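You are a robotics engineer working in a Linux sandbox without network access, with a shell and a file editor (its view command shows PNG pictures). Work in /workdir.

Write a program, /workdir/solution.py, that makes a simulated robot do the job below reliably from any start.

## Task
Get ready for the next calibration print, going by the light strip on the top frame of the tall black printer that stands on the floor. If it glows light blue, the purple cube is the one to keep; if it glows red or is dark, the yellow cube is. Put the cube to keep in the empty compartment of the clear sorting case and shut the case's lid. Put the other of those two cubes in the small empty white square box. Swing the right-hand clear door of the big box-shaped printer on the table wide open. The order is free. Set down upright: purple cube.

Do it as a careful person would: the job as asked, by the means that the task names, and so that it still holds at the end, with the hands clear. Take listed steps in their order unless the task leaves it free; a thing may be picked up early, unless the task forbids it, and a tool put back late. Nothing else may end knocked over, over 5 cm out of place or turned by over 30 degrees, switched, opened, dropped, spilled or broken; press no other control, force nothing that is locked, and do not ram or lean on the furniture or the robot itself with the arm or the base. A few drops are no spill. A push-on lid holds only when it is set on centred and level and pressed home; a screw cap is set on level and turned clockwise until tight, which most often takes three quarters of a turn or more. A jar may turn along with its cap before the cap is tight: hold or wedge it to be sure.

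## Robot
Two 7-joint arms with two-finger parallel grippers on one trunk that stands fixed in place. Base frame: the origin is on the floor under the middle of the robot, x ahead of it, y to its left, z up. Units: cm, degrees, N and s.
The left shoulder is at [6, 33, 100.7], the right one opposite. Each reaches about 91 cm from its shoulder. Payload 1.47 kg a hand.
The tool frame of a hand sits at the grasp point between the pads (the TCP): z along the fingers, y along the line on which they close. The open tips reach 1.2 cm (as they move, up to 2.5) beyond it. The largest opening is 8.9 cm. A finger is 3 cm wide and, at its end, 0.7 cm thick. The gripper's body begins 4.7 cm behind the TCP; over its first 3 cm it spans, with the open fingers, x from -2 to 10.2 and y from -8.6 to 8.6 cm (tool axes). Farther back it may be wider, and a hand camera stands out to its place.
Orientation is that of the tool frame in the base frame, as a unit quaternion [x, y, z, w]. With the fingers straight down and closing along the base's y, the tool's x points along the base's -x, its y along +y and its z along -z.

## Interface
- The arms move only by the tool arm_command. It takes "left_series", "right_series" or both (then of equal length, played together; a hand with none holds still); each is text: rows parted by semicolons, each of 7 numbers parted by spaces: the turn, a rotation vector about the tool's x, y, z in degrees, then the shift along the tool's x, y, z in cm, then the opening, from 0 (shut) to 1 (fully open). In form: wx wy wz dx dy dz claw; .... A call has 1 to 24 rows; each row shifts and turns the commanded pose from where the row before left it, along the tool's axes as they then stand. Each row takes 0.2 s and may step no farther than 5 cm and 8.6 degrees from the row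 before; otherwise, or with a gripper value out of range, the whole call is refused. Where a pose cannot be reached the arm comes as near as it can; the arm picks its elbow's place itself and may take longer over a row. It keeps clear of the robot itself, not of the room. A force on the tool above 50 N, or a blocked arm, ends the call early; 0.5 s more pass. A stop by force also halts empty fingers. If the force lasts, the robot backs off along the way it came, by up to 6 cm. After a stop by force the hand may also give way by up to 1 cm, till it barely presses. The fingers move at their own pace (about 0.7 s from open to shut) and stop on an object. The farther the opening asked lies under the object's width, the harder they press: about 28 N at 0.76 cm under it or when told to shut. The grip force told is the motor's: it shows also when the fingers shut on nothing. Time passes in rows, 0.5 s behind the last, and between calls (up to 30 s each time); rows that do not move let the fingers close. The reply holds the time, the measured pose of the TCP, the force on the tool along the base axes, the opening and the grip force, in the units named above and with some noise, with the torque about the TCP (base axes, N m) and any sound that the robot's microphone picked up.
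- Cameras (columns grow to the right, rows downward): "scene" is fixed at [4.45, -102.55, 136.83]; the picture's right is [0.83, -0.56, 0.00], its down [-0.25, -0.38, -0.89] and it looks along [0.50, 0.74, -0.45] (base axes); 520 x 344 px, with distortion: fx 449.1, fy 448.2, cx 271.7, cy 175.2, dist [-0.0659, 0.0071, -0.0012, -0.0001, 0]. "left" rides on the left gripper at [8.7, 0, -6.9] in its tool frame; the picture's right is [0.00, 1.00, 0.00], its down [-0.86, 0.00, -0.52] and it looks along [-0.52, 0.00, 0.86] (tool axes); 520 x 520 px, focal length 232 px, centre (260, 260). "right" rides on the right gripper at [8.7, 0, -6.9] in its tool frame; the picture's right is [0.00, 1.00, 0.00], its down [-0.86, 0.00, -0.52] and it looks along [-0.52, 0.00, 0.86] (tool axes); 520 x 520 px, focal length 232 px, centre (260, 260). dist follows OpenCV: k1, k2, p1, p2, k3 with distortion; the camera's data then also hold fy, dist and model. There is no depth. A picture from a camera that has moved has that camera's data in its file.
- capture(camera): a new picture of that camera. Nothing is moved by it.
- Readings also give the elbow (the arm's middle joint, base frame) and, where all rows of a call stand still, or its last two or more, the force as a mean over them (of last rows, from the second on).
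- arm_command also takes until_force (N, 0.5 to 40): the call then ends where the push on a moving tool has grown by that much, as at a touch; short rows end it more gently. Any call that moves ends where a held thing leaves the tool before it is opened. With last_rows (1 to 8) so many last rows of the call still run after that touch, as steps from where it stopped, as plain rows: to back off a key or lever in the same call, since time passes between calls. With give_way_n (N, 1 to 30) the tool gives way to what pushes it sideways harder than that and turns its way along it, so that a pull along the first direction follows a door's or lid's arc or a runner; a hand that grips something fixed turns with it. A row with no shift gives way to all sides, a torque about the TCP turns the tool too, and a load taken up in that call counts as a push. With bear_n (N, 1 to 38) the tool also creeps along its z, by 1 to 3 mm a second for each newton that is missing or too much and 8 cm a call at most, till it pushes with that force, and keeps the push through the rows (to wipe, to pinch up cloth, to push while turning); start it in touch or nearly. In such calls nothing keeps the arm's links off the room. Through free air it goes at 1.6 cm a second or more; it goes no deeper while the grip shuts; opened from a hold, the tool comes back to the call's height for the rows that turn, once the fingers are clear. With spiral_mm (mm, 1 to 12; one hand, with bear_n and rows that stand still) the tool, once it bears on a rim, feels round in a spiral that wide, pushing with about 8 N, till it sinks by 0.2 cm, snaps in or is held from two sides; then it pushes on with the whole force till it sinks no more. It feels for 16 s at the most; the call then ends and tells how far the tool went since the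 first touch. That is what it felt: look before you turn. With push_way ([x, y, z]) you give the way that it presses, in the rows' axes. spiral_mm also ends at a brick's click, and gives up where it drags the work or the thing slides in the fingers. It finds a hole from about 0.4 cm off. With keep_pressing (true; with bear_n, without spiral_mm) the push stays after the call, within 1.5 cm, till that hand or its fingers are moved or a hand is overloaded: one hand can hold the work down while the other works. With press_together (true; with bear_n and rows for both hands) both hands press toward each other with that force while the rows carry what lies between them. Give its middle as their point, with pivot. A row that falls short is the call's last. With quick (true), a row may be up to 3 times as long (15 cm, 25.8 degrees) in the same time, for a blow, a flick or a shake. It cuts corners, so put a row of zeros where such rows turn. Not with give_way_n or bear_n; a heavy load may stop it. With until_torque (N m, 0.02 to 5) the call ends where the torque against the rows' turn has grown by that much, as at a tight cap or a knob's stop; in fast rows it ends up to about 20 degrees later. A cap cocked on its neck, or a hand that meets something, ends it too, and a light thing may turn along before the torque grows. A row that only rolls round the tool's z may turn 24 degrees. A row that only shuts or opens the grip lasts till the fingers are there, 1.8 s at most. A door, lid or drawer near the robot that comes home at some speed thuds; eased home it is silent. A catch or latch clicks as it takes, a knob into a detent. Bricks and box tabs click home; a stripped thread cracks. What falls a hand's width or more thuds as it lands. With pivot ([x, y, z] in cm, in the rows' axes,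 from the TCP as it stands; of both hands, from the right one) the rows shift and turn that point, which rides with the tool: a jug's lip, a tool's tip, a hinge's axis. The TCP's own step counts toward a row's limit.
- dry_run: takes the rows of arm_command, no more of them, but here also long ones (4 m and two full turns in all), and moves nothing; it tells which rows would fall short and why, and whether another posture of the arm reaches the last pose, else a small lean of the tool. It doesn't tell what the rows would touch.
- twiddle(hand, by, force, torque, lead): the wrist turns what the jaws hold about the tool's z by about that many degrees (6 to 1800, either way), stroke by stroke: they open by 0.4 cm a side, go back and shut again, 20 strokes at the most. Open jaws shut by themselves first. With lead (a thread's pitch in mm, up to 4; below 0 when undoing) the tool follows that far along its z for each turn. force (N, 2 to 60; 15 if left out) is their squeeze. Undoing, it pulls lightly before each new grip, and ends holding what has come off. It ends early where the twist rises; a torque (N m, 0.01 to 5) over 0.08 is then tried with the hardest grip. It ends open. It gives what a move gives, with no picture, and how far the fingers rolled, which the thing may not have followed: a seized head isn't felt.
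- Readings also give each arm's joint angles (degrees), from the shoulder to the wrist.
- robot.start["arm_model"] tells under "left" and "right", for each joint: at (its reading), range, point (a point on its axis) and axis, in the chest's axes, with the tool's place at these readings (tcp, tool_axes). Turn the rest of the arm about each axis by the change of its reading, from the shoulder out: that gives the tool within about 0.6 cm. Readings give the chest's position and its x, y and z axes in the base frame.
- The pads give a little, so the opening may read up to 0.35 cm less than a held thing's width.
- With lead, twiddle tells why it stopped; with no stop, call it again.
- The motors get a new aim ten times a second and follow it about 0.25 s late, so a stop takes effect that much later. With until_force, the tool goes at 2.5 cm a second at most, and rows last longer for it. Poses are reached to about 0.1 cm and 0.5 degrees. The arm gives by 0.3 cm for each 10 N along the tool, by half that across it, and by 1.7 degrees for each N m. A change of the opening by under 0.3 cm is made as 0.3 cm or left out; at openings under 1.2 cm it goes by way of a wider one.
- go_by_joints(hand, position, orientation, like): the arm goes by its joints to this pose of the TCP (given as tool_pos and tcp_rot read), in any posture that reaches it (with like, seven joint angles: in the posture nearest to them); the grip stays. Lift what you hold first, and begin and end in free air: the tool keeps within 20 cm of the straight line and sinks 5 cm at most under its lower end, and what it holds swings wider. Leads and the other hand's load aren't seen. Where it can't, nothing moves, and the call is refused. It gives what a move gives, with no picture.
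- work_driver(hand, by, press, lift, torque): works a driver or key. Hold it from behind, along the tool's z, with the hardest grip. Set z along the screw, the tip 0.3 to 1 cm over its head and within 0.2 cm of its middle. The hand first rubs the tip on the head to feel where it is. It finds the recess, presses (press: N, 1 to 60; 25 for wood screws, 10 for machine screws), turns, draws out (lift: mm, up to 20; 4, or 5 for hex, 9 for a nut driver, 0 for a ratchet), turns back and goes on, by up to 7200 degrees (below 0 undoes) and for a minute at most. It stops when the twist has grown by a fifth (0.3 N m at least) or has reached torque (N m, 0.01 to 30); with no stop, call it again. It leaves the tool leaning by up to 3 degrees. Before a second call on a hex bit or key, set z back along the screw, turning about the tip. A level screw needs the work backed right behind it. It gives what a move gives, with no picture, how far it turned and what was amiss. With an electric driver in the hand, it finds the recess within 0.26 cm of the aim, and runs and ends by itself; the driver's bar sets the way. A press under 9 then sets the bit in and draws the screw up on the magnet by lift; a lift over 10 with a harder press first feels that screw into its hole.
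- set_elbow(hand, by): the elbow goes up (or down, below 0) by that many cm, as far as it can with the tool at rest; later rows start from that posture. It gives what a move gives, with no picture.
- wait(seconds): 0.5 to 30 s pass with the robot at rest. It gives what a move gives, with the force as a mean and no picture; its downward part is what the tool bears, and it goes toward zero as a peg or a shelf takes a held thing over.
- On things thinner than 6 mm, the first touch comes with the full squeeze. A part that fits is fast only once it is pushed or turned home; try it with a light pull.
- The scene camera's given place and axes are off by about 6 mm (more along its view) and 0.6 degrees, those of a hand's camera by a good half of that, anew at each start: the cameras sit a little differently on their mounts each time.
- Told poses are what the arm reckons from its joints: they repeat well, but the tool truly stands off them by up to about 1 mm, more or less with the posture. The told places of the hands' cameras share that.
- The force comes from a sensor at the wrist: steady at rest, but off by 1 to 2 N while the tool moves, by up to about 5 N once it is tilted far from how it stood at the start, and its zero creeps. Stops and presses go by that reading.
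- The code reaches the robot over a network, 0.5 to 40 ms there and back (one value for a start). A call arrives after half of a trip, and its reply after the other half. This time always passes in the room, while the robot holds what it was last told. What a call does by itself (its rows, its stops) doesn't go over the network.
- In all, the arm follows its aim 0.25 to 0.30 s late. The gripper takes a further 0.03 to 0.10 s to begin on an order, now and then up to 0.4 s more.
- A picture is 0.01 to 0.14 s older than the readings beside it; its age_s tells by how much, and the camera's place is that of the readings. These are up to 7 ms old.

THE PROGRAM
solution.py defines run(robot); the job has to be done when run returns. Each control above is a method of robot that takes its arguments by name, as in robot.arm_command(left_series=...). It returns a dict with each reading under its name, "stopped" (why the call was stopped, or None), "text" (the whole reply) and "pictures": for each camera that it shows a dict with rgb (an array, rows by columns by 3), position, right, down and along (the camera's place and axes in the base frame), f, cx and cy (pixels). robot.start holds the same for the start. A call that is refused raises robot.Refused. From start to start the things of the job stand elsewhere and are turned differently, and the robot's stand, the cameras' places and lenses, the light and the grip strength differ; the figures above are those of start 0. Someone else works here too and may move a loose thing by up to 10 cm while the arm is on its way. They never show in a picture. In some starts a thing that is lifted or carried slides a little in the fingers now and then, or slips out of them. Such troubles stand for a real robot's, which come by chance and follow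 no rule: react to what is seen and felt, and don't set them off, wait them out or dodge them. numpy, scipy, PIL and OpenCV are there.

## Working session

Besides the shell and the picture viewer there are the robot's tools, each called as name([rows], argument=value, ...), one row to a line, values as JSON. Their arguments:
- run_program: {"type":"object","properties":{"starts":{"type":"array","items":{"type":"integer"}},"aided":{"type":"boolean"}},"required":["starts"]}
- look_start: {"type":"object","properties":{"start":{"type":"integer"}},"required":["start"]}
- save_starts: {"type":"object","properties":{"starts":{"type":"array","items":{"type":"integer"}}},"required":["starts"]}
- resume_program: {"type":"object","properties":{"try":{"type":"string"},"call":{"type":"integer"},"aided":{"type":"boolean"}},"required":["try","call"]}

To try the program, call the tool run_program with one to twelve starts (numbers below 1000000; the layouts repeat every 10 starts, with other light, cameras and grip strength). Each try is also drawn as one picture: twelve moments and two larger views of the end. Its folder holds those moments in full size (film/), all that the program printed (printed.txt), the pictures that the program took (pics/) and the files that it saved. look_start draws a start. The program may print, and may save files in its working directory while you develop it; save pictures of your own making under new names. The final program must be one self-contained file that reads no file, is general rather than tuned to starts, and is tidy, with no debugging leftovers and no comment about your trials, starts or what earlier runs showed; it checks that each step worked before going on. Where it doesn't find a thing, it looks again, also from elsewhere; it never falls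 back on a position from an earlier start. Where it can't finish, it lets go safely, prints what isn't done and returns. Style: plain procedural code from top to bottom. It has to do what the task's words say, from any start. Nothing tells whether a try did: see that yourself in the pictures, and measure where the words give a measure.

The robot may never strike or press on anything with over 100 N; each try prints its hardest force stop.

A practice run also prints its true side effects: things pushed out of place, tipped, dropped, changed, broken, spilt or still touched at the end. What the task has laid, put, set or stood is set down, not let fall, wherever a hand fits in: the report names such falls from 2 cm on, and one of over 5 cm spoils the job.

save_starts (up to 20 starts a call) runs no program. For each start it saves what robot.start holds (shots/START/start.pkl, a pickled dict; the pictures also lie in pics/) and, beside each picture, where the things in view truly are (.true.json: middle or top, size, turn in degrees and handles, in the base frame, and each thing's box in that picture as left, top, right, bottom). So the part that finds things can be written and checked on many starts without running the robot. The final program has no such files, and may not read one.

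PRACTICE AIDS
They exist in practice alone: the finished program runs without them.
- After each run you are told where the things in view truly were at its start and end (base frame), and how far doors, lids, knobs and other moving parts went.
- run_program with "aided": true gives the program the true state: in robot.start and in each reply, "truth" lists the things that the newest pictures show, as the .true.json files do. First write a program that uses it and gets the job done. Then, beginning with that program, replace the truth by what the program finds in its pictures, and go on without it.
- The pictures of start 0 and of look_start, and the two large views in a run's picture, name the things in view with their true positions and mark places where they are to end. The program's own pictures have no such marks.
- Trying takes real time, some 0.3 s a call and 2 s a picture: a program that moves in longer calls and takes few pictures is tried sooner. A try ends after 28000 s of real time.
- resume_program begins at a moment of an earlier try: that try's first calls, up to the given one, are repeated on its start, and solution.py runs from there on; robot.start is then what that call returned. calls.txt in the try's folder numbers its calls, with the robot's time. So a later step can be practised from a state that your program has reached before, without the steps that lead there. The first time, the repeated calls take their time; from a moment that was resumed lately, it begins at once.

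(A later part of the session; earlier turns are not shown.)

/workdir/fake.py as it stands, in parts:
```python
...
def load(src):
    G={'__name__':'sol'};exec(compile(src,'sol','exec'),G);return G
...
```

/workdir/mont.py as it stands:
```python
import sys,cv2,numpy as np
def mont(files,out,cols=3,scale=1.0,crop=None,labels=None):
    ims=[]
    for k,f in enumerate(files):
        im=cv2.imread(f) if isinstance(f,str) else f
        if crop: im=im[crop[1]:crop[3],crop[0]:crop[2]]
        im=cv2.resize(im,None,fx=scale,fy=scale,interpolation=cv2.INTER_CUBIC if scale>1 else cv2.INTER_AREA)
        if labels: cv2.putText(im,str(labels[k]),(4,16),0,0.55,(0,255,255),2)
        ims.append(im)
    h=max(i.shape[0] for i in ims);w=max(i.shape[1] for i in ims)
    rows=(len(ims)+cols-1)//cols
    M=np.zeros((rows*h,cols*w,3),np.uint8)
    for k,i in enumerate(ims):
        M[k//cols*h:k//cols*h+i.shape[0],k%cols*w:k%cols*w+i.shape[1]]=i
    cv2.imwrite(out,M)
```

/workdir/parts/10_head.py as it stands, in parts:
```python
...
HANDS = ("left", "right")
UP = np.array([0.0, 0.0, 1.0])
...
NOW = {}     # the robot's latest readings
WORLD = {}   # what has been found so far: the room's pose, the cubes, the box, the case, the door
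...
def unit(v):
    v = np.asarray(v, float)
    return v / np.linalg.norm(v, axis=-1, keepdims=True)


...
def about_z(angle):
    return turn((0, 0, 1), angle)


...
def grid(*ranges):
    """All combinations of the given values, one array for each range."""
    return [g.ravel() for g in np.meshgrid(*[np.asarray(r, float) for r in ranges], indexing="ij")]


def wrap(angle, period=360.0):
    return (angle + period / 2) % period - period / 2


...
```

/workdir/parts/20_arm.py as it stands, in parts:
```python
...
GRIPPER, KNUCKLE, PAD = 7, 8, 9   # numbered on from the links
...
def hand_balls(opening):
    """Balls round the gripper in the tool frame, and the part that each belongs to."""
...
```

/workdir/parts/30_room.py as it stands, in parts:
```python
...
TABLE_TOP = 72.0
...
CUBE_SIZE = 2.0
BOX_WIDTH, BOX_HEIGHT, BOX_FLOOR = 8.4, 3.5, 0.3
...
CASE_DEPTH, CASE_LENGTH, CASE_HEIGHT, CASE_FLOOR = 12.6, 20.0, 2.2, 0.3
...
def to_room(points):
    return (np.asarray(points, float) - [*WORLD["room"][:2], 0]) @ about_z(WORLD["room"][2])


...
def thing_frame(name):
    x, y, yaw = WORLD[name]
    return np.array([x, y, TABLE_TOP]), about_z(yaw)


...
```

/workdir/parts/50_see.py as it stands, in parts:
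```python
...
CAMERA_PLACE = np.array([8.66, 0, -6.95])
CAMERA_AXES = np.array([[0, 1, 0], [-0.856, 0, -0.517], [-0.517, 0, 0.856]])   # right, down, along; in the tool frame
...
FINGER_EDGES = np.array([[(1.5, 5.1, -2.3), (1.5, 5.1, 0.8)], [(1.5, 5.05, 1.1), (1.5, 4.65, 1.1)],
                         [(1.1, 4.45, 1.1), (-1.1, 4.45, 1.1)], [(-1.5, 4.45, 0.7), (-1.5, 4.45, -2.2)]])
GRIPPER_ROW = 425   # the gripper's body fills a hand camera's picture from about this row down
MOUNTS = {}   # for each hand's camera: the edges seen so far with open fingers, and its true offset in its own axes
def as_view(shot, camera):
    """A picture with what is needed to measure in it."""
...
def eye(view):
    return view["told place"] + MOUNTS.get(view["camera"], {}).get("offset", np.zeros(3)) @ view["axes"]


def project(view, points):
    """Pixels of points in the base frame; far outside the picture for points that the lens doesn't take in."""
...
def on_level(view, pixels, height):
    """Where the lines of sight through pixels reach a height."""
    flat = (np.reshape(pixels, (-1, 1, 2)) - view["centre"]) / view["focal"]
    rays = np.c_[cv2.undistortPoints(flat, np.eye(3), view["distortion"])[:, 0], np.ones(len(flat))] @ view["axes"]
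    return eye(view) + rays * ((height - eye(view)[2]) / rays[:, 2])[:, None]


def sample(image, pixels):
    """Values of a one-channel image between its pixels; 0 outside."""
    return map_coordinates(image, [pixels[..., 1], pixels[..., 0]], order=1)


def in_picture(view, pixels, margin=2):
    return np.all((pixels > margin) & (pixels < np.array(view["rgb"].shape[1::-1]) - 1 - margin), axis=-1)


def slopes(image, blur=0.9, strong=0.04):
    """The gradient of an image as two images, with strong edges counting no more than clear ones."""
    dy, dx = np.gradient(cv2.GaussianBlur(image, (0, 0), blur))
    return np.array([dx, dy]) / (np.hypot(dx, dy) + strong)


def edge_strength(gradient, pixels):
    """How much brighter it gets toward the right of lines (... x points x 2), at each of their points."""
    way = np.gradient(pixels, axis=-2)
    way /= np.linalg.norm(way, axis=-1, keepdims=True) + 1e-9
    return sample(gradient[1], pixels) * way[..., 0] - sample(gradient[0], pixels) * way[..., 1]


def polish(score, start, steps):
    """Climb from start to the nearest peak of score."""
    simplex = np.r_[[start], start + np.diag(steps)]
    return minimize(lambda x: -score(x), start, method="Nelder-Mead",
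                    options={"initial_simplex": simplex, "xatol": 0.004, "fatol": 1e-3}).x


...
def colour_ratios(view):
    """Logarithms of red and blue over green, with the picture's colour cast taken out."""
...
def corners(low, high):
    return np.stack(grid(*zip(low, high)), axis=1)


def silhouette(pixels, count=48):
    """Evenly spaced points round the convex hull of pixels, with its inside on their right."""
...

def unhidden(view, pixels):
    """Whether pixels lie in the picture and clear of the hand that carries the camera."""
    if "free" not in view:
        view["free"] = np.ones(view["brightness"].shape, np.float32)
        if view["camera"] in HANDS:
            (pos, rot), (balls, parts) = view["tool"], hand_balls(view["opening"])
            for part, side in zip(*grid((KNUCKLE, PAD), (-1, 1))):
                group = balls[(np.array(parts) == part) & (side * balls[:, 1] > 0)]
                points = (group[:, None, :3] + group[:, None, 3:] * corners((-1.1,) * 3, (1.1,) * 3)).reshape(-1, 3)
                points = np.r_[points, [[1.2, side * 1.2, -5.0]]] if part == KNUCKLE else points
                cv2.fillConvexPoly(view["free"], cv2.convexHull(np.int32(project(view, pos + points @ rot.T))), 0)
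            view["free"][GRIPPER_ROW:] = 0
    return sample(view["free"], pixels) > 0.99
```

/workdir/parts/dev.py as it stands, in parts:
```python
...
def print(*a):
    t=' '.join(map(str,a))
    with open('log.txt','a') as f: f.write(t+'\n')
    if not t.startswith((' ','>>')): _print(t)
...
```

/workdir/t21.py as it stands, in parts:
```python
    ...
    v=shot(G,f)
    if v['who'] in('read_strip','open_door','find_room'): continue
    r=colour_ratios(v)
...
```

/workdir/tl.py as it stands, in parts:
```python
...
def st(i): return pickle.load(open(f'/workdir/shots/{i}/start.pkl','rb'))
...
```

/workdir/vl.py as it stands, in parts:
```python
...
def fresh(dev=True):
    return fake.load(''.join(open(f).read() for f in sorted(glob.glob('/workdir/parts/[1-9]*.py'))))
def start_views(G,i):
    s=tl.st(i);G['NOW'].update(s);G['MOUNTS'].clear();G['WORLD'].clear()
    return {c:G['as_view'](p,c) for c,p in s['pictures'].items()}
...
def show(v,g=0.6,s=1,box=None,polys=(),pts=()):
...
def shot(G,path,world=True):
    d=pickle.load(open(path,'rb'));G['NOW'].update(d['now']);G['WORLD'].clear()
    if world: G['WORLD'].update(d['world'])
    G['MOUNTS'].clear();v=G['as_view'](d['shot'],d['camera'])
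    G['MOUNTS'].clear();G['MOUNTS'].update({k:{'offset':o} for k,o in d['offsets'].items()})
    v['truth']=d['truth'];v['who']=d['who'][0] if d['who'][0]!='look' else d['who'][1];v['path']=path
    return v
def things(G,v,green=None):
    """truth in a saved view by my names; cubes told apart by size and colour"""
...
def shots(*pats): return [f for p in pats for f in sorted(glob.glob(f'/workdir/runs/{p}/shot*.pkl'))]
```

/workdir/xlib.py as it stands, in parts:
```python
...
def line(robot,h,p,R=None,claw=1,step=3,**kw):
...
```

View /workdir/v/a.png

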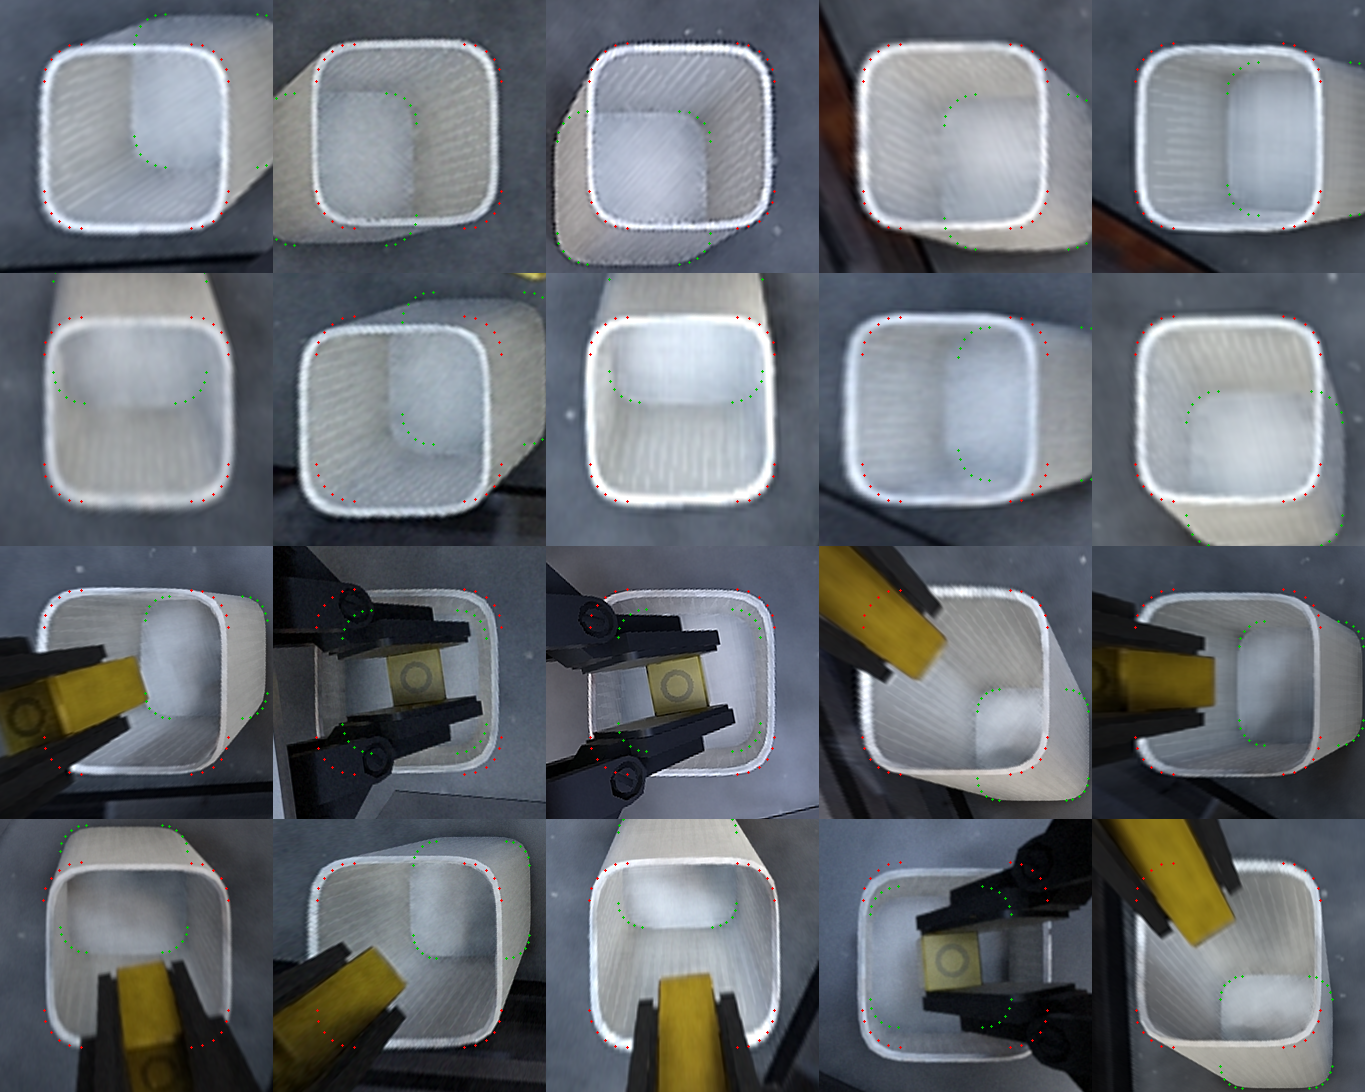

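```bash
cd /workdir && sed -i 's/^CAMERA_SIGHT = .*/CAMERA_SIGHT = unit([-0.28, 0, 0.96])   # a line of sight halfway between the fingertips and the picture'"'"'s top/' parts/52_aim.py && cat > parts/57_things.py <<'E'


# ---------------------------------------------------------------- finding the things on the table

WORK_AREA = ((50, -76), (112, -20.3))                    # the table beside the box printer, in room coordinates
HUES = {"purple": 62, "yellow": -82, "green": -143}      # directions in the plane of colour_ratios()
COMPARTMENT_WIDTH = 4.85
# Straight lines of a thing in its own frame: the axis that they lie across, where on it, and their two ends.
BOX_LINES = [(axis, side * (BOX_WIDTH / 2 - 0.15), -2.8, 2.8) for axis in (0, 1) for side in (-1, 1)]
CASE_LINES = ([(0, x, -9.4, 9.4) for x in (0.35, 12.35)]
              + [(1, k * COMPARTMENT_WIDTH, 0.8, 11.9) for k in range(-2, 3)])


def in_work_area(points):
    flat = to_room(points)[..., :2]
    return np.all((flat > WORK_AREA[0]) & (flat < WORK_AREA[1]), axis=-1)


def tint(view, name):
    """How surely each pixel has the colour of one of the cubes, from 0 to 1."""
    red, blue = colour_ratios(view)
    along, across = np.tensordot(about_z(-HUES[name])[:2, :2], [red, blue], 1)
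    return np.clip((along - 3 * np.maximum(abs(across) - 0.12 * along - 0.02, 0)) / 0.4, 0, 1).astype(np.float32)


def find_cube(view, name):
    """The pose of a cube, fitted by its outline to the best patch of its colour, or None."""
    colour = tint(view, name)
    gradient = slopes(colour, 0.8, 0.08)
    body = corners((-1, -1, 0), (1, 1, CUBE_SIZE + 0.1 * (name == "purple")))

    def outline(pose, height, scale=1.0):
        pixels = project(view, body @ about_z(pose[2]).T + [pose[0], pose[1], height])
        return pixels.mean(0) + scale * (silhouette(pixels) - pixels.mean(0))

    def match(pose, height):
        pixels = outline(pose, height)
        return (edge_strength(gradient, pixels) * unhidden(view, pixels)).mean()

    count, _, stats, middles = cv2.connectedComponentsWithStats(np.uint8((colour > 0.55) & (free_part(view) > 0)))
    found = []
    for area, middle in zip(stats[1:, cv2.CC_STAT_AREA], middles[1:]):
        spot = on_level(view, middle, TABLE_TOP + 1)[0]
        depth = (spot - eye(view)) @ view["axes"][2]
        if not (3 < depth < 60 and in_work_area(spot) and 0.3 < area * (depth / view["focal"][0] / CUBE_SIZE) ** 2 < 4):
            continue
        height = floor_at(spot)
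        poses = [polish(lambda p: match(p, height), [*spot[:2], yaw], [0.4, 0.4, 12]) for yaw in (0, 30, 60)]
        pose = max(poses, key=lambda p: match(p, height))
        inside, outside = (sample(colour, outline(pose, height, scale)).mean() for scale in (0.6, 1.5))
        if match(pose, height) > 0.35 and inside - outside > 0.3:
            found.append((match(pose, height), tuple(pose)))
    return max(found)[1] if found else None


def floor_at(spot):
    """The height of what a cube at this spot stands on."""
    for name, low, high in (("box", (-BOX_WIDTH / 2,) * 2, (BOX_WIDTH / 2,) * 2),
                            ("case", (0, -CASE_LENGTH / 2), (CASE_DEPTH, CASE_LENGTH / 2))):
        if name in WORLD:
            origin, rot = thing_frame(name)
            local = ((spot - origin) @ rot)[:2]
            if np.all((local > low) & (local < high)):
                return TABLE_TOP + CASE_FLOOR
    return TABLE_TOP


def plan_view(view, image, middle, rot, step, count):
    """A hand camera's image laid on the level plane through middle, with rows along the x of rot; NaN where unseen."""
    corner = middle - step * (count // 2) * (rot[:, 0] + rot[:, 1]) - eye(view)
    lens = np.array([[view["focal"][0], 0, view["centre"][0]], [0, view["focal"][1], view["centre"][1]], [0, 0, 1]])
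    mapping = lens @ view["axes"] @ np.c_[step * rot[:, 1], step * rot[:, 0], corner]
    laid = cv2.warpPerspective(image, mapping, (count, count), flags=cv2.INTER_LINEAR | cv2.WARP_INVERSE_MAP,
                               borderValue=np.nan)
    steps = np.arange(count)
    return np.where(mapping[2, 0] * steps + mapping[2, 1] * steps[:, None] + mapping[2, 2] > 1, laid, np.nan)


def seen_brightness(view):
    if "seen" not in view:
        view["seen"] = np.where(free_part(view) > 0, cv2.GaussianBlur(view["brightness"], (0, 0), 0.6), np.nan)
    return view["seen"]


def rim_contrast(laid, beyond):
    """By how much a line at the height of the box's rim is brighter than both its sides."""
    return (laid(BOX_HEIGHT, 0) - np.maximum(laid(BOX_HEIGHT, -0.45), laid(BOX_HEIGHT, 0.45))) / 0.06


def wall_contrast(laid, beyond):
    """By how much a clear wall is darker than what shows beyond its top and in front of its foot."""
    total = 0
    for height, side in ((CASE_HEIGHT, beyond), (CASE_FLOOR, ~beyond)):
        total = total + np.where(side, laid(height, 0.25) - laid(height, -0.05), laid(height, -0.25) - laid(height, 0.05))
    return total / 0.06


def line_scores(view, lines, contrast, middle, yaw, reach, step):
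    """How well a thing's lines show for places up to reach from middle. Returns the scores and the places."""
    margin = int(max(abs(end) for line in lines for end in line[1:]) / step) + 2
    half, rot = int(reach / step), about_z(yaw)
    count = 2 * (half + margin) + 1
    offsets = (np.arange(count) - count // 2) * step
    sums = []
    for axis in (0, 1):
        def laid(height, aside):
            return plan_view(view, seen_brightness(view), middle + height * UP + aside * rot[:, axis], rot, step, count)

        beyond = np.expand_dims(offsets > (eye(view) - middle) @ rot[:, axis], 1 - axis)
        evidence = np.nan_to_num(np.tanh(contrast(laid, beyond)))
        sums.append(np.cumsum(evidence.T if axis else evidence, axis=1))
    total, span = 0, np.arange(-half, half + 1) + count // 2
    for axis, at, first, last in lines:
        row, share = divmod(at / step, 1)
        part = sums[axis][:, span + round(last / step)] - sums[axis][:, span + round(first / step)]
        part = (1 - share) * part[span + int(row)] + share * part[span + int(row) + 1]
        total = total + (part.T if axis else part)
    x, y = grid(offsets[span], offsets[span])
    return total.ravel() * step / sum(last - first for _, _, first, last in lines), middle + np.c_[x, y] @ rot.T[:2]


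def fit_lines(view, lines, contrast, pose, reach, step, turns, stiffness=0.0):
    """The best pose for a thing's lines round a given pose, with its score. stiffness holds it to that pose."""
    best = (-np.inf, pose)
    for turned in turns:
        middle = np.array([*pose[:2], TABLE_TOP])
        scores, places = line_scores(view, lines, contrast, middle, pose[2] + turned, reach, step)
        held = stiffness * (((places - middle) ** 2).sum(1) + (turned / 6) ** 2)
        k = np.where(in_work_area(places), scores - held, -np.inf).argmax()
        best = max(best, (scores[k] - held[k], (*places[k, :2], pose[2] + turned)))
    return best
E
python - <<'E'
s=open('/workdir/parts/50_see.py').read()
a=s.index('def unhidden')
s=s[:a]+'''def free_part(view):
    """The part of a hand camera's picture that the hand itself leaves free, as ones and zeros."""
    if "free" not in view:
        view["free"] = np.ones(view["brightness"].shape, np.float32)
        (pos, rot), (balls, parts) = view["tool"], hand_balls(view["opening"])
        for part, side in zip(*grid((KNUCKLE, PAD), (-1, 1))):
            group = balls[(np.array(parts) == part) & (side * balls[:, 1] > 0)]
            points = (group[:, None, :3] + group[:, None, 3:] * corners((-1.1,) * 3, (1.1,) * 3)).reshape(-1, 3)
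            points = np.r_[points, [[1.2, side * 1.2, -5.0]]] if part == KNUCKLE else points
            cv2.fillConvexPoly(view["free"], cv2.convexHull(np.int32(project(view, pos + points @ rot.T))), 0)
        view["free"][GRIPPER_ROW:] = 0
    return view["free"]


def unhidden(view, pixels):
    return sample(free_part(view), pixels) > 0.99
'''
open('/workdir/parts/50_see.py','w').write(s)
E
cat > t24.py <<'E'
from vl import *
G=fresh();globals().update({k:G[k] for k in G if not k.startswith('__')})
for f in shots(*sys.argv[1:]):
    v=shot(G,f);T=things(G,v)
    if v['who'] in('read_strip','open_door','find_room') or v['camera']=='scene': continue
    t0=time.time();out=[]
    for n in('purple','yellow','green'):
        p=find_cube(v,n)
        if n in T:
            t=T[n];d=np.linalg.norm(np.r_[t[:2],t[3]]-eye(v));vis=unhidden(v,project(v,[t[0],t[1],t[3]]+corners((-1,)*3,(1,)*3))).mean()
            if t[3]>74: out.append(n[0]+' held'.ljust(21));continue
            out.append('%s d%2.0f v%.1f '%(n[0],d,vis)+('  --       ' if p is None else '%4.2f %5.1f '%(np.hypot(p[0]-t[0],p[1]-t[1]),wrap(p[2]-t[2],90))))
        else: out.append((n[0]+(' FALSE %s'%to_room([*p[:2],0])[:2].round() if p else '')).ljust(22))
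    print(f[-21:-4].replace('start','').replace('/shot',' ')[-6:],v['who'][:5],'|'.join(out))
E
python t24.py '012*' '013*2[0-3]'
```

```text
2_4 02 surve p d28 v1.0 0.06  -2.3 |y d33 v1.0 0.10  -1.7 |g d32 v1.0 0.10   1.7 
2_4 03 take_ p d16 v1.0 0.02   4.8 |y d15 v1.0 0.06  -1.7 |g d12 v1.0 0.06  -0.6 
2_4 04 carry p d16 v0.0   --       |y held                |g d11 v0.0   --       
2_4 05 put_c p d16 v0.0   --       |y d15 v1.0 0.23  -1.8 |g d11 v0.0   --       
2_4 06 take_ p d16 v1.0 0.11  -0.2 |y d32 v0.0   --       |g d22 v0.0   --       
2_4 07 carry p held                |y d40 v0.0   --       |g d34 v0.5   --       
2_4 08 put_c p d16 v1.0 0.17   0.6 |y d40 v0.0   --       |g                     
2_4 09 shut_ p d35 v0.0   --       |y d34 v1.0 0.13  -0.2 |g                     
2_5 02 surve p d34 v1.0 0.33   6.3 |y d36 v1.0 0.33  -4.3 |g d31 v1.0 0.26   2.0 
2_5 03 take_ p d19 v0.0   --       |y d18 v1.0 0.12   0.2 |g d20 v0.0   --       
2_5 04 carry p d26 v0.0   --       |y held                |g d25 v0.0   --       
2_5 05 put_c p d26 v0.0   --       |y d17 v1.0 0.24  -0.1 |g d25 v0.0   --       
2_5 06 take_ p d13 v1.0 0.46   1.5 |y d19 v0.0   --       |g d11 v1.0 0.39   2.1 
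2_5 07 put_c p d13 v1.0 0.45   1.7 |y d19 v0.0   --       |g d11 v1.0 0.38   2.0 
2_5 08 take_ p d15 v1.0 0.36   0.1 |y d19 v1.0 1.78  -4.2 |g d14 v1.0 0.35   2.7 
2_5 09 carry p held                |y d39 v0.2   --       |g d35 v0.5 0.70 -17.4 
2_5 10 put_c p d15 v1.0 0.56   0.1 |y d39 v0.1   --       |g FALSE [ 72. -27.]   
2_5 11 shut_ p d33 v0.0   --       |y d32 v1.0 0.40   0.8 |g                     
_20 02 surve p d28 v1.0 0.11   0.3 |y d28 v1.0 0.12   2.1 |g d30 v1.0 0.13   1.2 
_20 03 take_ p d18 v0.4   --       |y d18 v1.0 0.05   1.2 |g d18 v1.0 0.05   0.2 
_20 04 put_c p d21 v1.0 0.04   0.7 |y d18 v1.0 0.06   0.4 |g d25 v1.0 0.08  -0.1 
_20 05 take_ p d21 v1.0 0.05   0.3 |y d18 v1.0 0.09  -0.1 |g d25 v1.0 0.07   0.0 
_20 06 carry p d30 v0.0   --       |y held                |g d24 v0.0   --       
_20 07 put_c p d30 v0.0   --       |y d17 v1.0 0.10  -0.3 |g d24 v0.0   --       
_20 08 take_ p d16 v1.0 0.12   0.0 |y d27 v0.0   --       |g d19 v1.0 0.14   0.3 
_20 09 carry p held                |y d38 v0.0   --       |g d34 v0.4   --       
_20 10 put_c p d15 v1.0 0.11  -0.2 |y d38 v0.0   --       |g                     
_20 11 shut_ p d34 v0.0   --       |y d32 v1.0 0.25  -1.1 |g                     
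_21 02 surve p d32 v1.0 0.13   2.7 |y d33 v0.2   --       |g d34 v1.0 0.14   0.4 
_21 03 take_ p d13 v0.8 0.03  -2.0 |y d15 v1.0 0.07   0.1 |g d15 v1.0 0.06   0.4 
_21 04 carry p d 8 v0.0   --       |y held                |g d 9 v0.4   --       
_21 05 put_c p d 8 v0.0   --       |y d15 v1.0 0.32   4.5 |g d 9 v0.4   --       
_21 06 take_ p d17 v1.0 0.02  -0.8 |y d26 v0.0   --       |g d19 v0.8 0.12  -0.9 
_21 07 carry p held                |y d41 v0.0   --       |g d34 v0.2   --       
_21 08 put_c p d16 v1.0 0.03   0.0 |y d41 v0.0   --       |g                     
_21 09 shut_ p d33 v0.0   --       |y d37 v1.0 0.31  -0.4 |g                     
_22 04 surve p d27 v1.0 0.08  -1.0 |y d32 v1.0 0.09  -4.2 |g FALSE [ 72. -28.]   
_22 05 take_ p d10 v0.5   --       |y d15 v1.0 0.10  -0.4 |g d16 v1.0 0.17   0.0 
_22 06 put_c p d10 v0.5   --       |y d10 v1.0 0.13   0.2 |g d16 v1.0 0.19  -0.2 
_22 07 take_ p d14 v1.0 0.08   2.0 |y d16 v1.0 0.08   0.0 |g d14 v1.0 0.07   0.2 
_22 08 carry p d16 v0.0   --       |y held                |g d13 v0.2   --       
_22 09 put_c p d16 v0.0   --       |y d15 v1.0 0.19  -0.4 |g d13 v0.2   --       
_22 10 take_ p d16 v1.0 0.13   0.4 |y d23 v0.0   --       |g d18 v1.0 0.10   1.7 
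_22 11 carry p held                |y d40 v0.0   --       |g d34 v0.5   --       
_22 12 put_c p d16 v1.0 0.10   0.8 |y d40 v0.0   --       |g                     
_22 13 shut_ p d35 v0.0   --       |y d35 v1.0 0.12  -1.1 |g                     
_23 02 surve p d32 v1.0 0.18   4.2 |y d35 v1.0 0.21   6.4 |g d32 v1.0 0.18   3.6 
_23 03 take_ p d13 v1.0 0.13   1.1 |y d16 v1.0 0.08   1.3 |g d14 v1.0 0.09  -0.3 
_23 04 carry p d12 v1.0 0.12   0.3 |y held                |g d16 v0.0   --       
_23 05 put_c p d12 v1.0 0.11   0.5 |y d16 v1.0 0.20   0.3 |g d16 v0.0   --       
_23 06 take_ p d21 v0.1   --       |y d21 v0.4   --       |g d18 v1.0 0.07  -1.5 
_23 07 put_c p d21 v0.2   --       |y d21 v0.4   --       |g d18 v1.0 0.07  -1.7 
_23 08 take_ p d16 v1.0 0.11   0.1 |y d18 v1.0 0.43  -0.7 |g d13 v1.0 0.12  -0.8 
_23 09 carry p held                |y d40 v0.0   --       |g d35 v0.5 0.59 -18.3 
_23 10 put_c p d16 v1.0 0.00  -0.5 |y d40 v0.0   --       |g FALSE [ 72. -27.]   
_23 11 shut_ p d35 v0.0   --       |y d34 v1.0 0.22  -1.7 |g                     
```

```bash
cd /workdir && cat > t25.py <<'E'
from vl import *
G=fresh();globals().update({k:G[k] for k in G if not k.startswith('__')})
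# true camera offset+rotation from cube fits vs the calibration
for run in sorted(glob.glob('runs/01[23]*')):
    obs={'left':[],'right':[]};cal={}
    for f in shots(run[5:]):
        v=shot(G,f);T=things(G,v)
        if v['camera']=='scene' or v['who']=='find_room': continue
        for n in('purple','yellow','green'):
            if n not in T or T[n][3]>73.2: continue
            t=T[n];P=project(v,[t[0],t[1],t[3]]+corners((-1,)*3,(1,)*3))
            if unhidden(v,P).mean()<1: continue
            p=find_cube(v,n)
            if p is None or np.hypot(p[0]-t[0],p[1]-t[1])>1: continue
            u=(project(v,[p[0],p[1],t[3]])-v['centre'])/v['focal']
            obs[v['camera']].append(((np.array([t[0],t[1],t[3]])-v['told place'])@v['axes'].T,u));cal[v['camera']]=MOUNTS[v['camera']]['offset']
    for h,o in obs.items():
        if len(o)<5: continue
        X=np.array([a for a,b in o]);U=np.array([b for a,b in o])
        def res(x):
            L=(X-x[:3])@Rotation.from_rotvec(x[3:],degrees=True).as_matrix()
            return np.r_[((L[:,:2]/L[:,2:]-U)*L[:,2:]).ravel()/0.05,x[:3]/0.35,x[3:]/0.4]
        r=least_squares(res,np.zeros(6))
        print(run[-8:],h,len(o),'cal',cal[h],'fit',r.x,'rms',(r.fun[:-6].std()*0.05).round(3))
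E
python t25.py
```

```text
2_start4 right 7 cal [-0.24  0.22  0.06] fit [-0.31  0.27  0.04  0.11  0.24 -0.05] rms 0.034
2_start5 right 10 cal [ 0.18  0.02 -0.06] fit [ 0.09 -0.38 -0.27 -0.64  0.57  0.3 ] rms 0.033
_start20 right 13 cal [-0.17 -0.32  0.31] fit [-0.09 -0.33  0.36  0.12 -0.23  0.09] rms 0.034
_start21 right 5 cal [ 0.46 -0.16 -0.28] fit [ 0.38 -0.12 -0.31  0.25  0.23  0.1 ] rms 0.016
_start22 left 11 cal [-0.01  0.34 -0.36] fit [ 0.04  0.21 -0.42 -0.5  -0.07  0.11] rms 0.056
_start23 right 13 cal [-0.09 -0.   -0.42] fit [-0.12 -0.01 -0.53  0.23 -0.1  -0.  ] rms 0.018
_start26 right 10 cal [-0.23  0.05  0.38] fit [ 0.02  0.08  0.85 -0.15  0.15  0.2 ] rms 0.036
_start27 right 10 cal [ 0.17 -0.28 -0.57] fit [ 0.1  -0.19 -0.15 -0.1  -0.17  0.21] rms 0.029
_start28 right 6 cal [-0.15  0.14  0.48] fit [0.01 0.28 1.17 0.18 0.31 0.47] rms 0.106
_start29 right 6 cal [ 0.22 -0.58  0.64] fit [ 0.21 -0.54  0.53  0.09  0.05  0.18] rms 0.034
```

```bash
cd /workdir && cat > t26.py <<'E'
from vl import *
G=fresh();globals().update({k:G[k] for k in G if not k.startswith('__')})
ims=[]
for run,h,fit in (('012_start5','right',[0.09,-0.38,-0.27]),('013_start26','right',[0.02,.08,.85])):
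    i=int(run.split('start')[1]);s=tl.st(i);NOW.update(s);MOUNTS.clear()
    v=as_view(s['pictures'][h],h);print(run,MOUNTS[h]['offset'],MOUNTS[h]['match']);vs=[v]
    for f in shots(run):
        d=pickle.load(open(f,'rb'));NOW.update(d['now'])
        if d['camera']==h and NOW[h+'_opening']>8.8:
            v=as_view(d['shot'],h);print('  ',f[-10:],MOUNTS[h]['offset'],MOUNTS[h]['match'],d['offsets'][h]);vs.append(v)
    for v in vs[:1]+vs[-1:]:
        edges=np.r_[FINGER_EDGES,FINGER_EDGES[:,::-1]*[1,-1,1]]
        P=project(v,v['tool'][0]+edges@v['tool'][1].T)
        ims+=[show(v,0.45,2.6,(60,285,190,415),polys=P),show(v,0.45,2.6,(330,285,460,415),polys=P)]
mont(ims,'v/a.png',4,1)
E
python t26.py
```

```text
012_start5 [ 0.17  0.04 -0.05] 30.54836858521475
   shot01.pkl [ 0.19  0.05 -0.05] 28.74897450069176 [ 0.19  0.05 -0.05]
   shot02.pkl [ 0.18  0.02 -0.06] 31.240829454011497 [ 0.18  0.02 -0.06]
   shot12.pkl [ 0.23 -0.1  -0.09] 30.78553502148875 [ 0.23 -0.1  -0.09]
   shot14.pkl [ 0.19 -0.19 -0.16] 30.526127644181386 [ 0.19 -0.19 -0.16]Traceback (most recent call last):
  File "/workdir/t26.py", line 5, in <module>
    i=int(run.split('start')[1]);s=tl.st(i);NOW.update(s);MOUNTS.clear()
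                                   ~~~~~^^^
  File "/workdir/tl.py", line 16, in st
    def st(i): return pickle.load(open(f'/workdir/shots/{i}/start.pkl','rb'))
                                  ~~~~^^^^^^^^^^^^^^^^^^^^^^^^^^^^^^^^^^^^^^
FileNotFoundError: [Errno 2] No such file or directory: '/workdir/shots/26/start.pkl'
```

```bash
cd /workdir && sed -i "s/,('013_start26','right',\[0.02,.08,.85\]))/,)/; s/for v in vs\[:1\]+vs\[-1:\]/for v in vs[:1]+vs[2:5]/" t26.py && python t26.py >/dev/null
```

```text
(no output)
```

View /workdir/v/a.png

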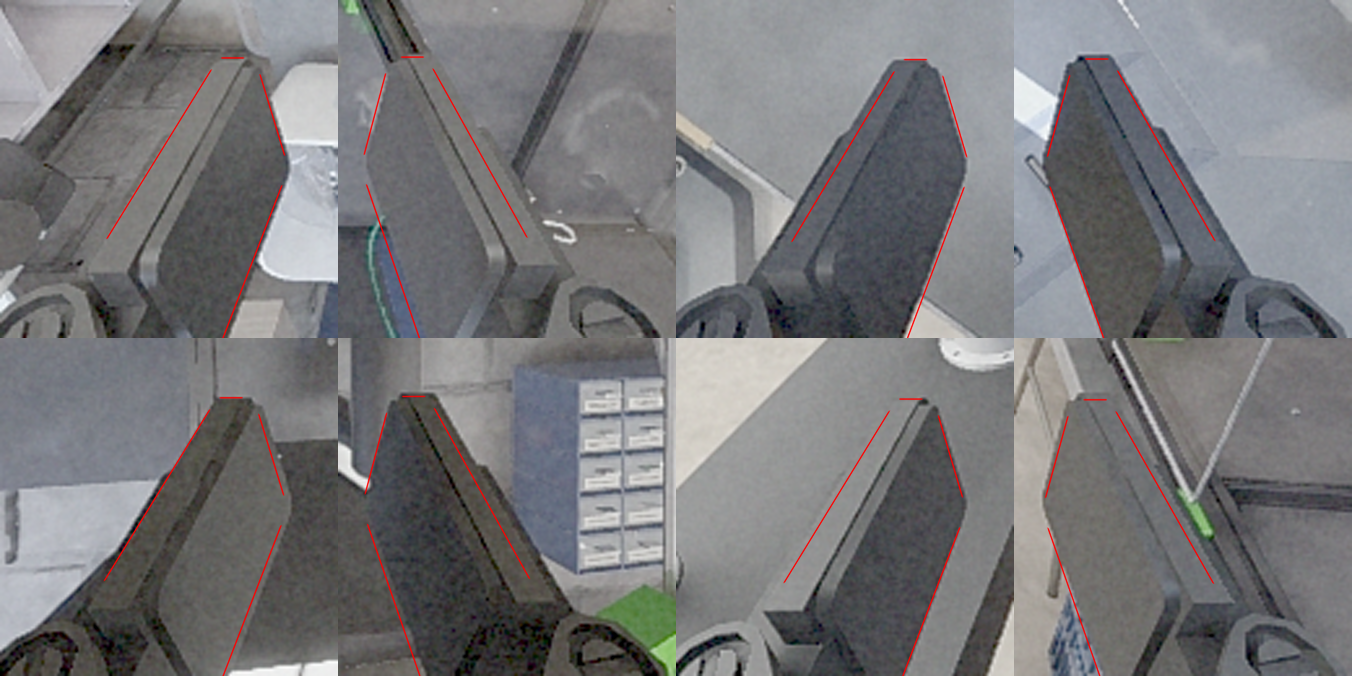

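```bash
cd /workdir && cat > t27.py <<'E'
from vl import *
G=fresh();globals().update({k:G[k] for k in G if not k.startswith('__')})
# average of the start pictures, each laid on the plane z=-4.7 of the tool, with its finger calibration
acc=[];ims=[]
for i in range(20):
    V=start_views(G,i)
    for h in HANDS:
        v=V[h];pos,rot=v['tool'];s=60
        y,x=np.meshgrid(np.arange(-7,7,1/s),np.arange(0.5,4.5,1/s))
        uv=project(v,pos+np.stack([x,y,0*x-4.7],-1)@rot.T).astype(np.float32)
        acc.append(cv2.remap(v['brightness'],uv[...,0],uv[...,1],cv2.INTER_LINEAR,borderValue=np.nan))
        if i in(1,2,3) : ims.append(show(v,0.6,1.6,(0,380,520,520)))
m=np.nanmean(acc,0);m=np.uint8(np.clip((np.nan_to_num(m,nan=3)-3)*100,0,255));m=cv2.cvtColor(m,cv2.COLOR_GRAY2BGR)
for a in range(-6,7): cv2.putText(m,str(a),(int((a+7)*s)-4,12),0,.4,(0,255,255))
for b in (1,2,3,4):
    for a in range(-6,7): cv2.circle(m,(int((a+7)*s),int((b-.5)*s)),1,(0,0,255),-1)
mont([m]+ims[::2],'v/a.png',1,1)
E
python t27.py 2>&1 | tail -3
```

```text
/workdir/t27.py:13: RuntimeWarning: Mean of empty slice
  m=np.nanmean(acc,0);m=np.uint8(np.clip((np.nan_to_num(m,nan=3)-3)*100,0,255));m=cv2.cvtColor(m,cv2.COLOR_GRAY2BGR)
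```

View /workdir/v/a.png

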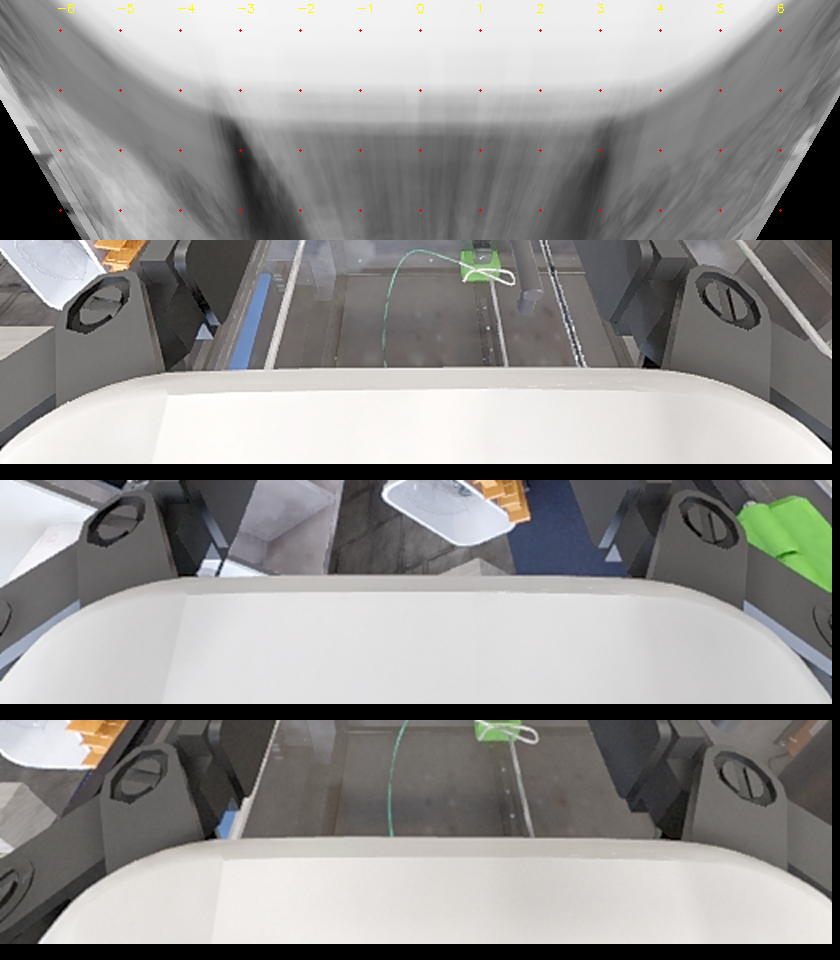

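```bash
cd /workdir && cat > t28.py <<'E'
from vl import *
from scipy.sparse import lil_matrix
G=fresh();globals().update({k:G[k] for k in G if not k.startswith('__')})
cams=[]
def add(vs,off,obs,name): cams.append({'g':[slopes(v['brightness'],strong=0.1).astype(np.float32) for v in vs],'f':vs[0]['focal'],'c':vs[0]['centre'],'x':np.r_[off,0,0,0],'obs':obs,'name':name})
for i in range(20):
    V=start_views(G,i)
    for h in HANDS: add([V[h]],MOUNTS[h]['offset'],None,'%d%s'%(i,h[0]))
for run in sorted(glob.glob('runs/01[23]*')):
    obs=[];vs=[]
    for f in shots(run[5:]):
        v=shot(G,f);T=things(G,v)
        if v['who']=='survey': h=v['camera']
    for f in shots(run[5:]):
        v=shot(G,f);T=things(G,v)
        if v['camera']!=h: continue
        if v['opening']>8.8: vs.append(v)
        if v['who']=='find_room': continue
        for n in('purple','yellow','green'):
            if n not in T or T[n][3]>73.2: continue
            t=T[n];P=project(v,[t[0],t[1],t[3]]+corners((-1,)*3,(1,)*3))
            if unhidden(v,P).mean()<1: continue
            p=find_cube(v,n)
            if p is None or np.hypot(p[0]-t[0],p[1]-t[1])>0.6: continue
            u=(project(v,[p[0],p[1],t[3]])-v['centre'])/v['focal']
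            obs.append(np.r_[(np.array([t[0],t[1],t[3]])-v['told place'])@v['axes'].T,u]);off=MOUNTS[h]['offset']
    add(vs[:3],off,np.array(obs),run[-7:])
YS=np.array([0,2.6,3.3,4.0,4.7,5.3])
m0=np.r_[2.6,2.55,2.45,2.15,1.7,1.15,-4.7, 5.15,1.1,4.45,-1.5,1.1]
def model(m):
    B=np.c_[m[:6],YS,np.full(6,m[6])]
    E=np.array([[(1.5,m[7],-2.3),(1.5,m[7],0.8)],[(1.5,5.05,m[8]),(1.5,4.65,m[8])],[(1.1,m[9],m[11]),(-1.1,m[9],m[11])],[(m[10],m[9],0.7),(m[10],m[9],-2.2)]])
    E=np.r_[E,np.stack([B[:-1],B[1:]],1)]
    E=np.r_[E,E[:,::-1]*[1,-1,1]]
    return (np.linspace(E[:,0],E[:,1],8,axis=1)-CAMERA_PLACE)@CAMERA_AXES.T
def pix(c,x,M):
    L=(M-x[:3])@Rotation.from_rotvec(x[3:],degrees=True).as_matrix();return c['c']+c['f']*L[...,:2]/L[...,2:]
isbody=np.tile(np.r_[[0]*4,[1]*5],2).astype(bool)[:,None]
def strength(c,P):
    s=[edge_strength(g,P)*in_picture({'rgb':np.zeros((520,520,1))},P) for g in c['g']]
    return np.mean([np.where(isbody,-a if SIGN else a,abs(a)) for a in s],0)
SIGN=0
m=m0.copy()
c=cams[0];print('sign',[np.max([strength(c,pix(c,c['x']+[0,d,0,0,0,0],model(m)))[isbody[:,0]].mean()*s for d in np.arange(-.5,.5,.02)]) for s in(1,-1)])
pickle.dump(cams,open('cams.pkl','wb'))
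E
python t28.py
```

```text
sign [np.float64(0.5401546473715249), np.float64(0.10672040506844631)]
```

```bash
cd /workdir && cat > t29.py <<'E'
from vl import *
G=fresh();globals().update({k:G[k] for k in G if not k.startswith('__')})
src=open('t28.py').read();exec(src[src.index('YS='):src.index("c=cams[0]")])
cams=pickle.load(open('cams.pkl','rb'))
def targets(c,M,w):
    P=pix(c,c['x'],M);d=np.gradient(P,axis=1);n=np.stack([-d[...,1],d[...,0]],-1);n=unit(n)
    o=np.arange(-w,w+.01,.25);S=np.array([strength(c,P+k*n) for k in o])
    line=S.mean(2);k=line.argmax(0)   # each edge as a whole first
    S=np.where(abs(o[:,None,None]-o[k][None,:,None])<=1.5,S,-9);j=S.argmax(0)
    return P+o[j][...,None]*n,n,np.clip(S.max(0),0,1)**2*2*in_picture({'rgb':np.zeros((520,520,1))},P,4)
# start: put the body's outline on its edge
for c in cams:
    M=model(m);d=np.stack(grid(np.arange(-.2,.21,.1),np.arange(-.6,.61,.03),np.arange(-.5,.51,.1)),1)
    sc=[strength(c,pix(c,c['x']+np.r_[k,0,0,0],M)).sum() for k in d];c['x'][:3]+=d[np.argmax(sc)]
def cres(c,x,M,useobs=True):
    T,n,w=c['t'];r=[(((pix(c,x,M)-T)*n).sum(-1)*w/1.5).ravel(),x[:3]/[.3,.3,.45],x[3:]/.35]
    if c['obs'] is not None and useobs:
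        L=(c['obs'][:,:3]-x[:3])@Rotation.from_rotvec(x[3:],degrees=True).as_matrix();r.append(((L[:,:2]/L[:,2:]-c['obs'][:,3:])*L[:,2:]).ravel()/0.03)
    return np.concatenate(r)
for it,w in enumerate((8,6,4,3,3)):
    for c in cams: c['t']=targets(c,model(m),w)
    def res(z):
        M=model(z[:len(m)]);return np.concatenate([cres(c,z[len(m)+6*k:][:6],M) for k,c in enumerate(cams)]+[(z[:len(m)]-m0)/.5])
    z=np.r_[m,np.concatenate([c['x'] for c in cams])];ns=[len(cres(c,c['x'],model(m))) for c in cams]
    S=lil_matrix((sum(ns)+len(m),len(z)));S[:,:len(m)]=1;a=0
    for k,n in enumerate(ns): S[a:a+n,len(m)+6*k:len(m)+6*k+6]=1;a+=n
    r=least_squares(res,z,jac_sparsity=S,loss='soft_l1',max_nfev=30,x_scale='jac');m=r.x[:len(m)]
    for k,c in enumerate(cams): c['x']=r.x[len(m)+6*k:][:6]
    X=np.array([c['x'] for c in cams]);print(it,m,'rms',r.fun.std().round(2),'mean',X.mean(0),'sd',X.std(0))
for c in cams[40:]:
    M=model(m);x=least_squares(lambda x:cres(c,x,M,False),c['x'],loss='soft_l1').x
    L=(c['obs'][:,:3]-x[:3])@Rotation.from_rotvec(x[3:],degrees=True).as_matrix();e=(L[:,:2]/L[:,2:]-c['obs'][:,3:])*L[:,2:]
    print(c['name'],c['x'],x,'near',e[L[:,2]<20].mean(0),'far',e[L[:,2]>20].mean(0))
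pickle.dump((m,[c['x'] for c in cams]),open('m.pkl','wb'))
E
time python t29.py
```

```text
Traceback (most recent call last):
  File "/workdir/t29.py", line 25, in <module>
    S=lil_matrix((sum(ns)+len(m),len(z)));S[:,:len(m)]=1;a=0
      ^^^^^^^^^^
NameError: name 'lil_matrix' is not defined

real	0m16.681s
user	0m16.784s
sys	0m0.092s
```

```bash
cd /workdir && sed -i '1a from scipy.sparse import lil_matrix' t29.py && time python t29.py
```

```text
0 [ 2.67  2.61  2.53  2.24  1.77  1.29 -4.69  5.25  1.15  4.56 -1.67  1.3 ] rms 0.82 mean [-0.02 -0.08  0.   -0.02  0.13 -0.03] sd [0.22 0.24 0.33 0.29 0.29 0.22]
1 [ 2.67  2.62  2.53  2.24  1.77  1.28 -4.69  5.27  1.15  4.52 -1.58  1.24] rms 0.62 mean [-0.02 -0.07  0.02  0.    0.13 -0.03] sd [0.22 0.24 0.33 0.28 0.28 0.22]
2 [ 2.68  2.63  2.54  2.25  1.78  1.29 -4.69  5.28  1.15  4.46 -1.45  1.14] rms 0.58 mean [-0.01 -0.07  0.02  0.03  0.11 -0.  ] sd [0.21 0.24 0.33 0.27 0.24 0.2 ]
3 [ 2.69  2.63  2.55  2.25  1.78  1.29 -4.7   5.28  1.15  4.47 -1.46  1.15] rms 0.56 mean [-0.01 -0.07  0.02  0.04  0.09  0.01] sd [0.21 0.24 0.33 0.23 0.23 0.19]
4 [ 2.7   2.64  2.56  2.26  1.78  1.29 -4.7   5.28  1.15  4.46 -1.45  1.14] rms 0.55 mean [-0.01 -0.06  0.02  0.04  0.09  0.01] sd [0.21 0.24 0.33 0.22 0.22 0.19]
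_start4 [-0.27  0.22  0.03  0.02  0.22  0.1 ] [-0.26  0.29  0.01  0.66  0.26  0.16] near [-0.08  0.12] far [-0.04  0.28]
_start5 [ 0.15 -0.38 -0.19 -0.58  0.39  0.2 ] [ 0.21 -0.31 -0.17 -0.23  0.11  0.37] near [-0.03  0.02] far [0.13 0.2 ]
start20 [-0.13 -0.4   0.27 -0.1  -0.12  0.06] [-0.12 -0.46  0.25 -0.38 -0.2   0.09] near [ 0.05 -0.02] far [-0.   -0.16]
start21 [ 0.44 -0.16 -0.31  0.19  0.12 -0.05] [ 0.45 -0.14 -0.32  0.34  0.1   0.  ] near [-0.02  0.04] far [0.   0.06]
start22 [ 0.01  0.32 -0.39 -0.2  -0.05  0.15] [-0.03  0.41 -0.39  0.49  0.08  0.02] near [0.05 0.03] far [-0.01  0.25]
start23 [-0.12  0.07 -0.52  0.38 -0.1  -0.14] [-0.15  0.13 -0.43  0.5   0.1  -0.25] near [ 0.01 -0.07] far [-0.09  0.04]
start26 [-0.1   0.03  0.79 -0.3   0.34  0.13] [-0.07  0.05  0.78 -0.12  0.12  0.25] near [0.1  0.04] far [0.11 0.08]
start27 [ 0.05 -0.16 -0.17 -0.06 -0.05  0.39] [ 0.01 -0.14 -0.17  0.1   0.08  0.24] near [0.02 0.01] far [-0.04  0.03]
start28 [-0.04  0.21  0.8   0.2   0.27 -0.3 ] [ 0.02  0.2   0.8   0.16 -0.02 -0.09] near [0.04 0.13] far [ 0.13 -0.02]
start29 [ 0.23 -0.67  0.59 -0.14 -0.01  0.06] [ 0.22 -0.66  0.57  0.01  0.    0.04] near [-0.01  0.09] far [-0.    0.08]
real	0m20.097s
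user	0m20.183s
sys	0m0.112s
```

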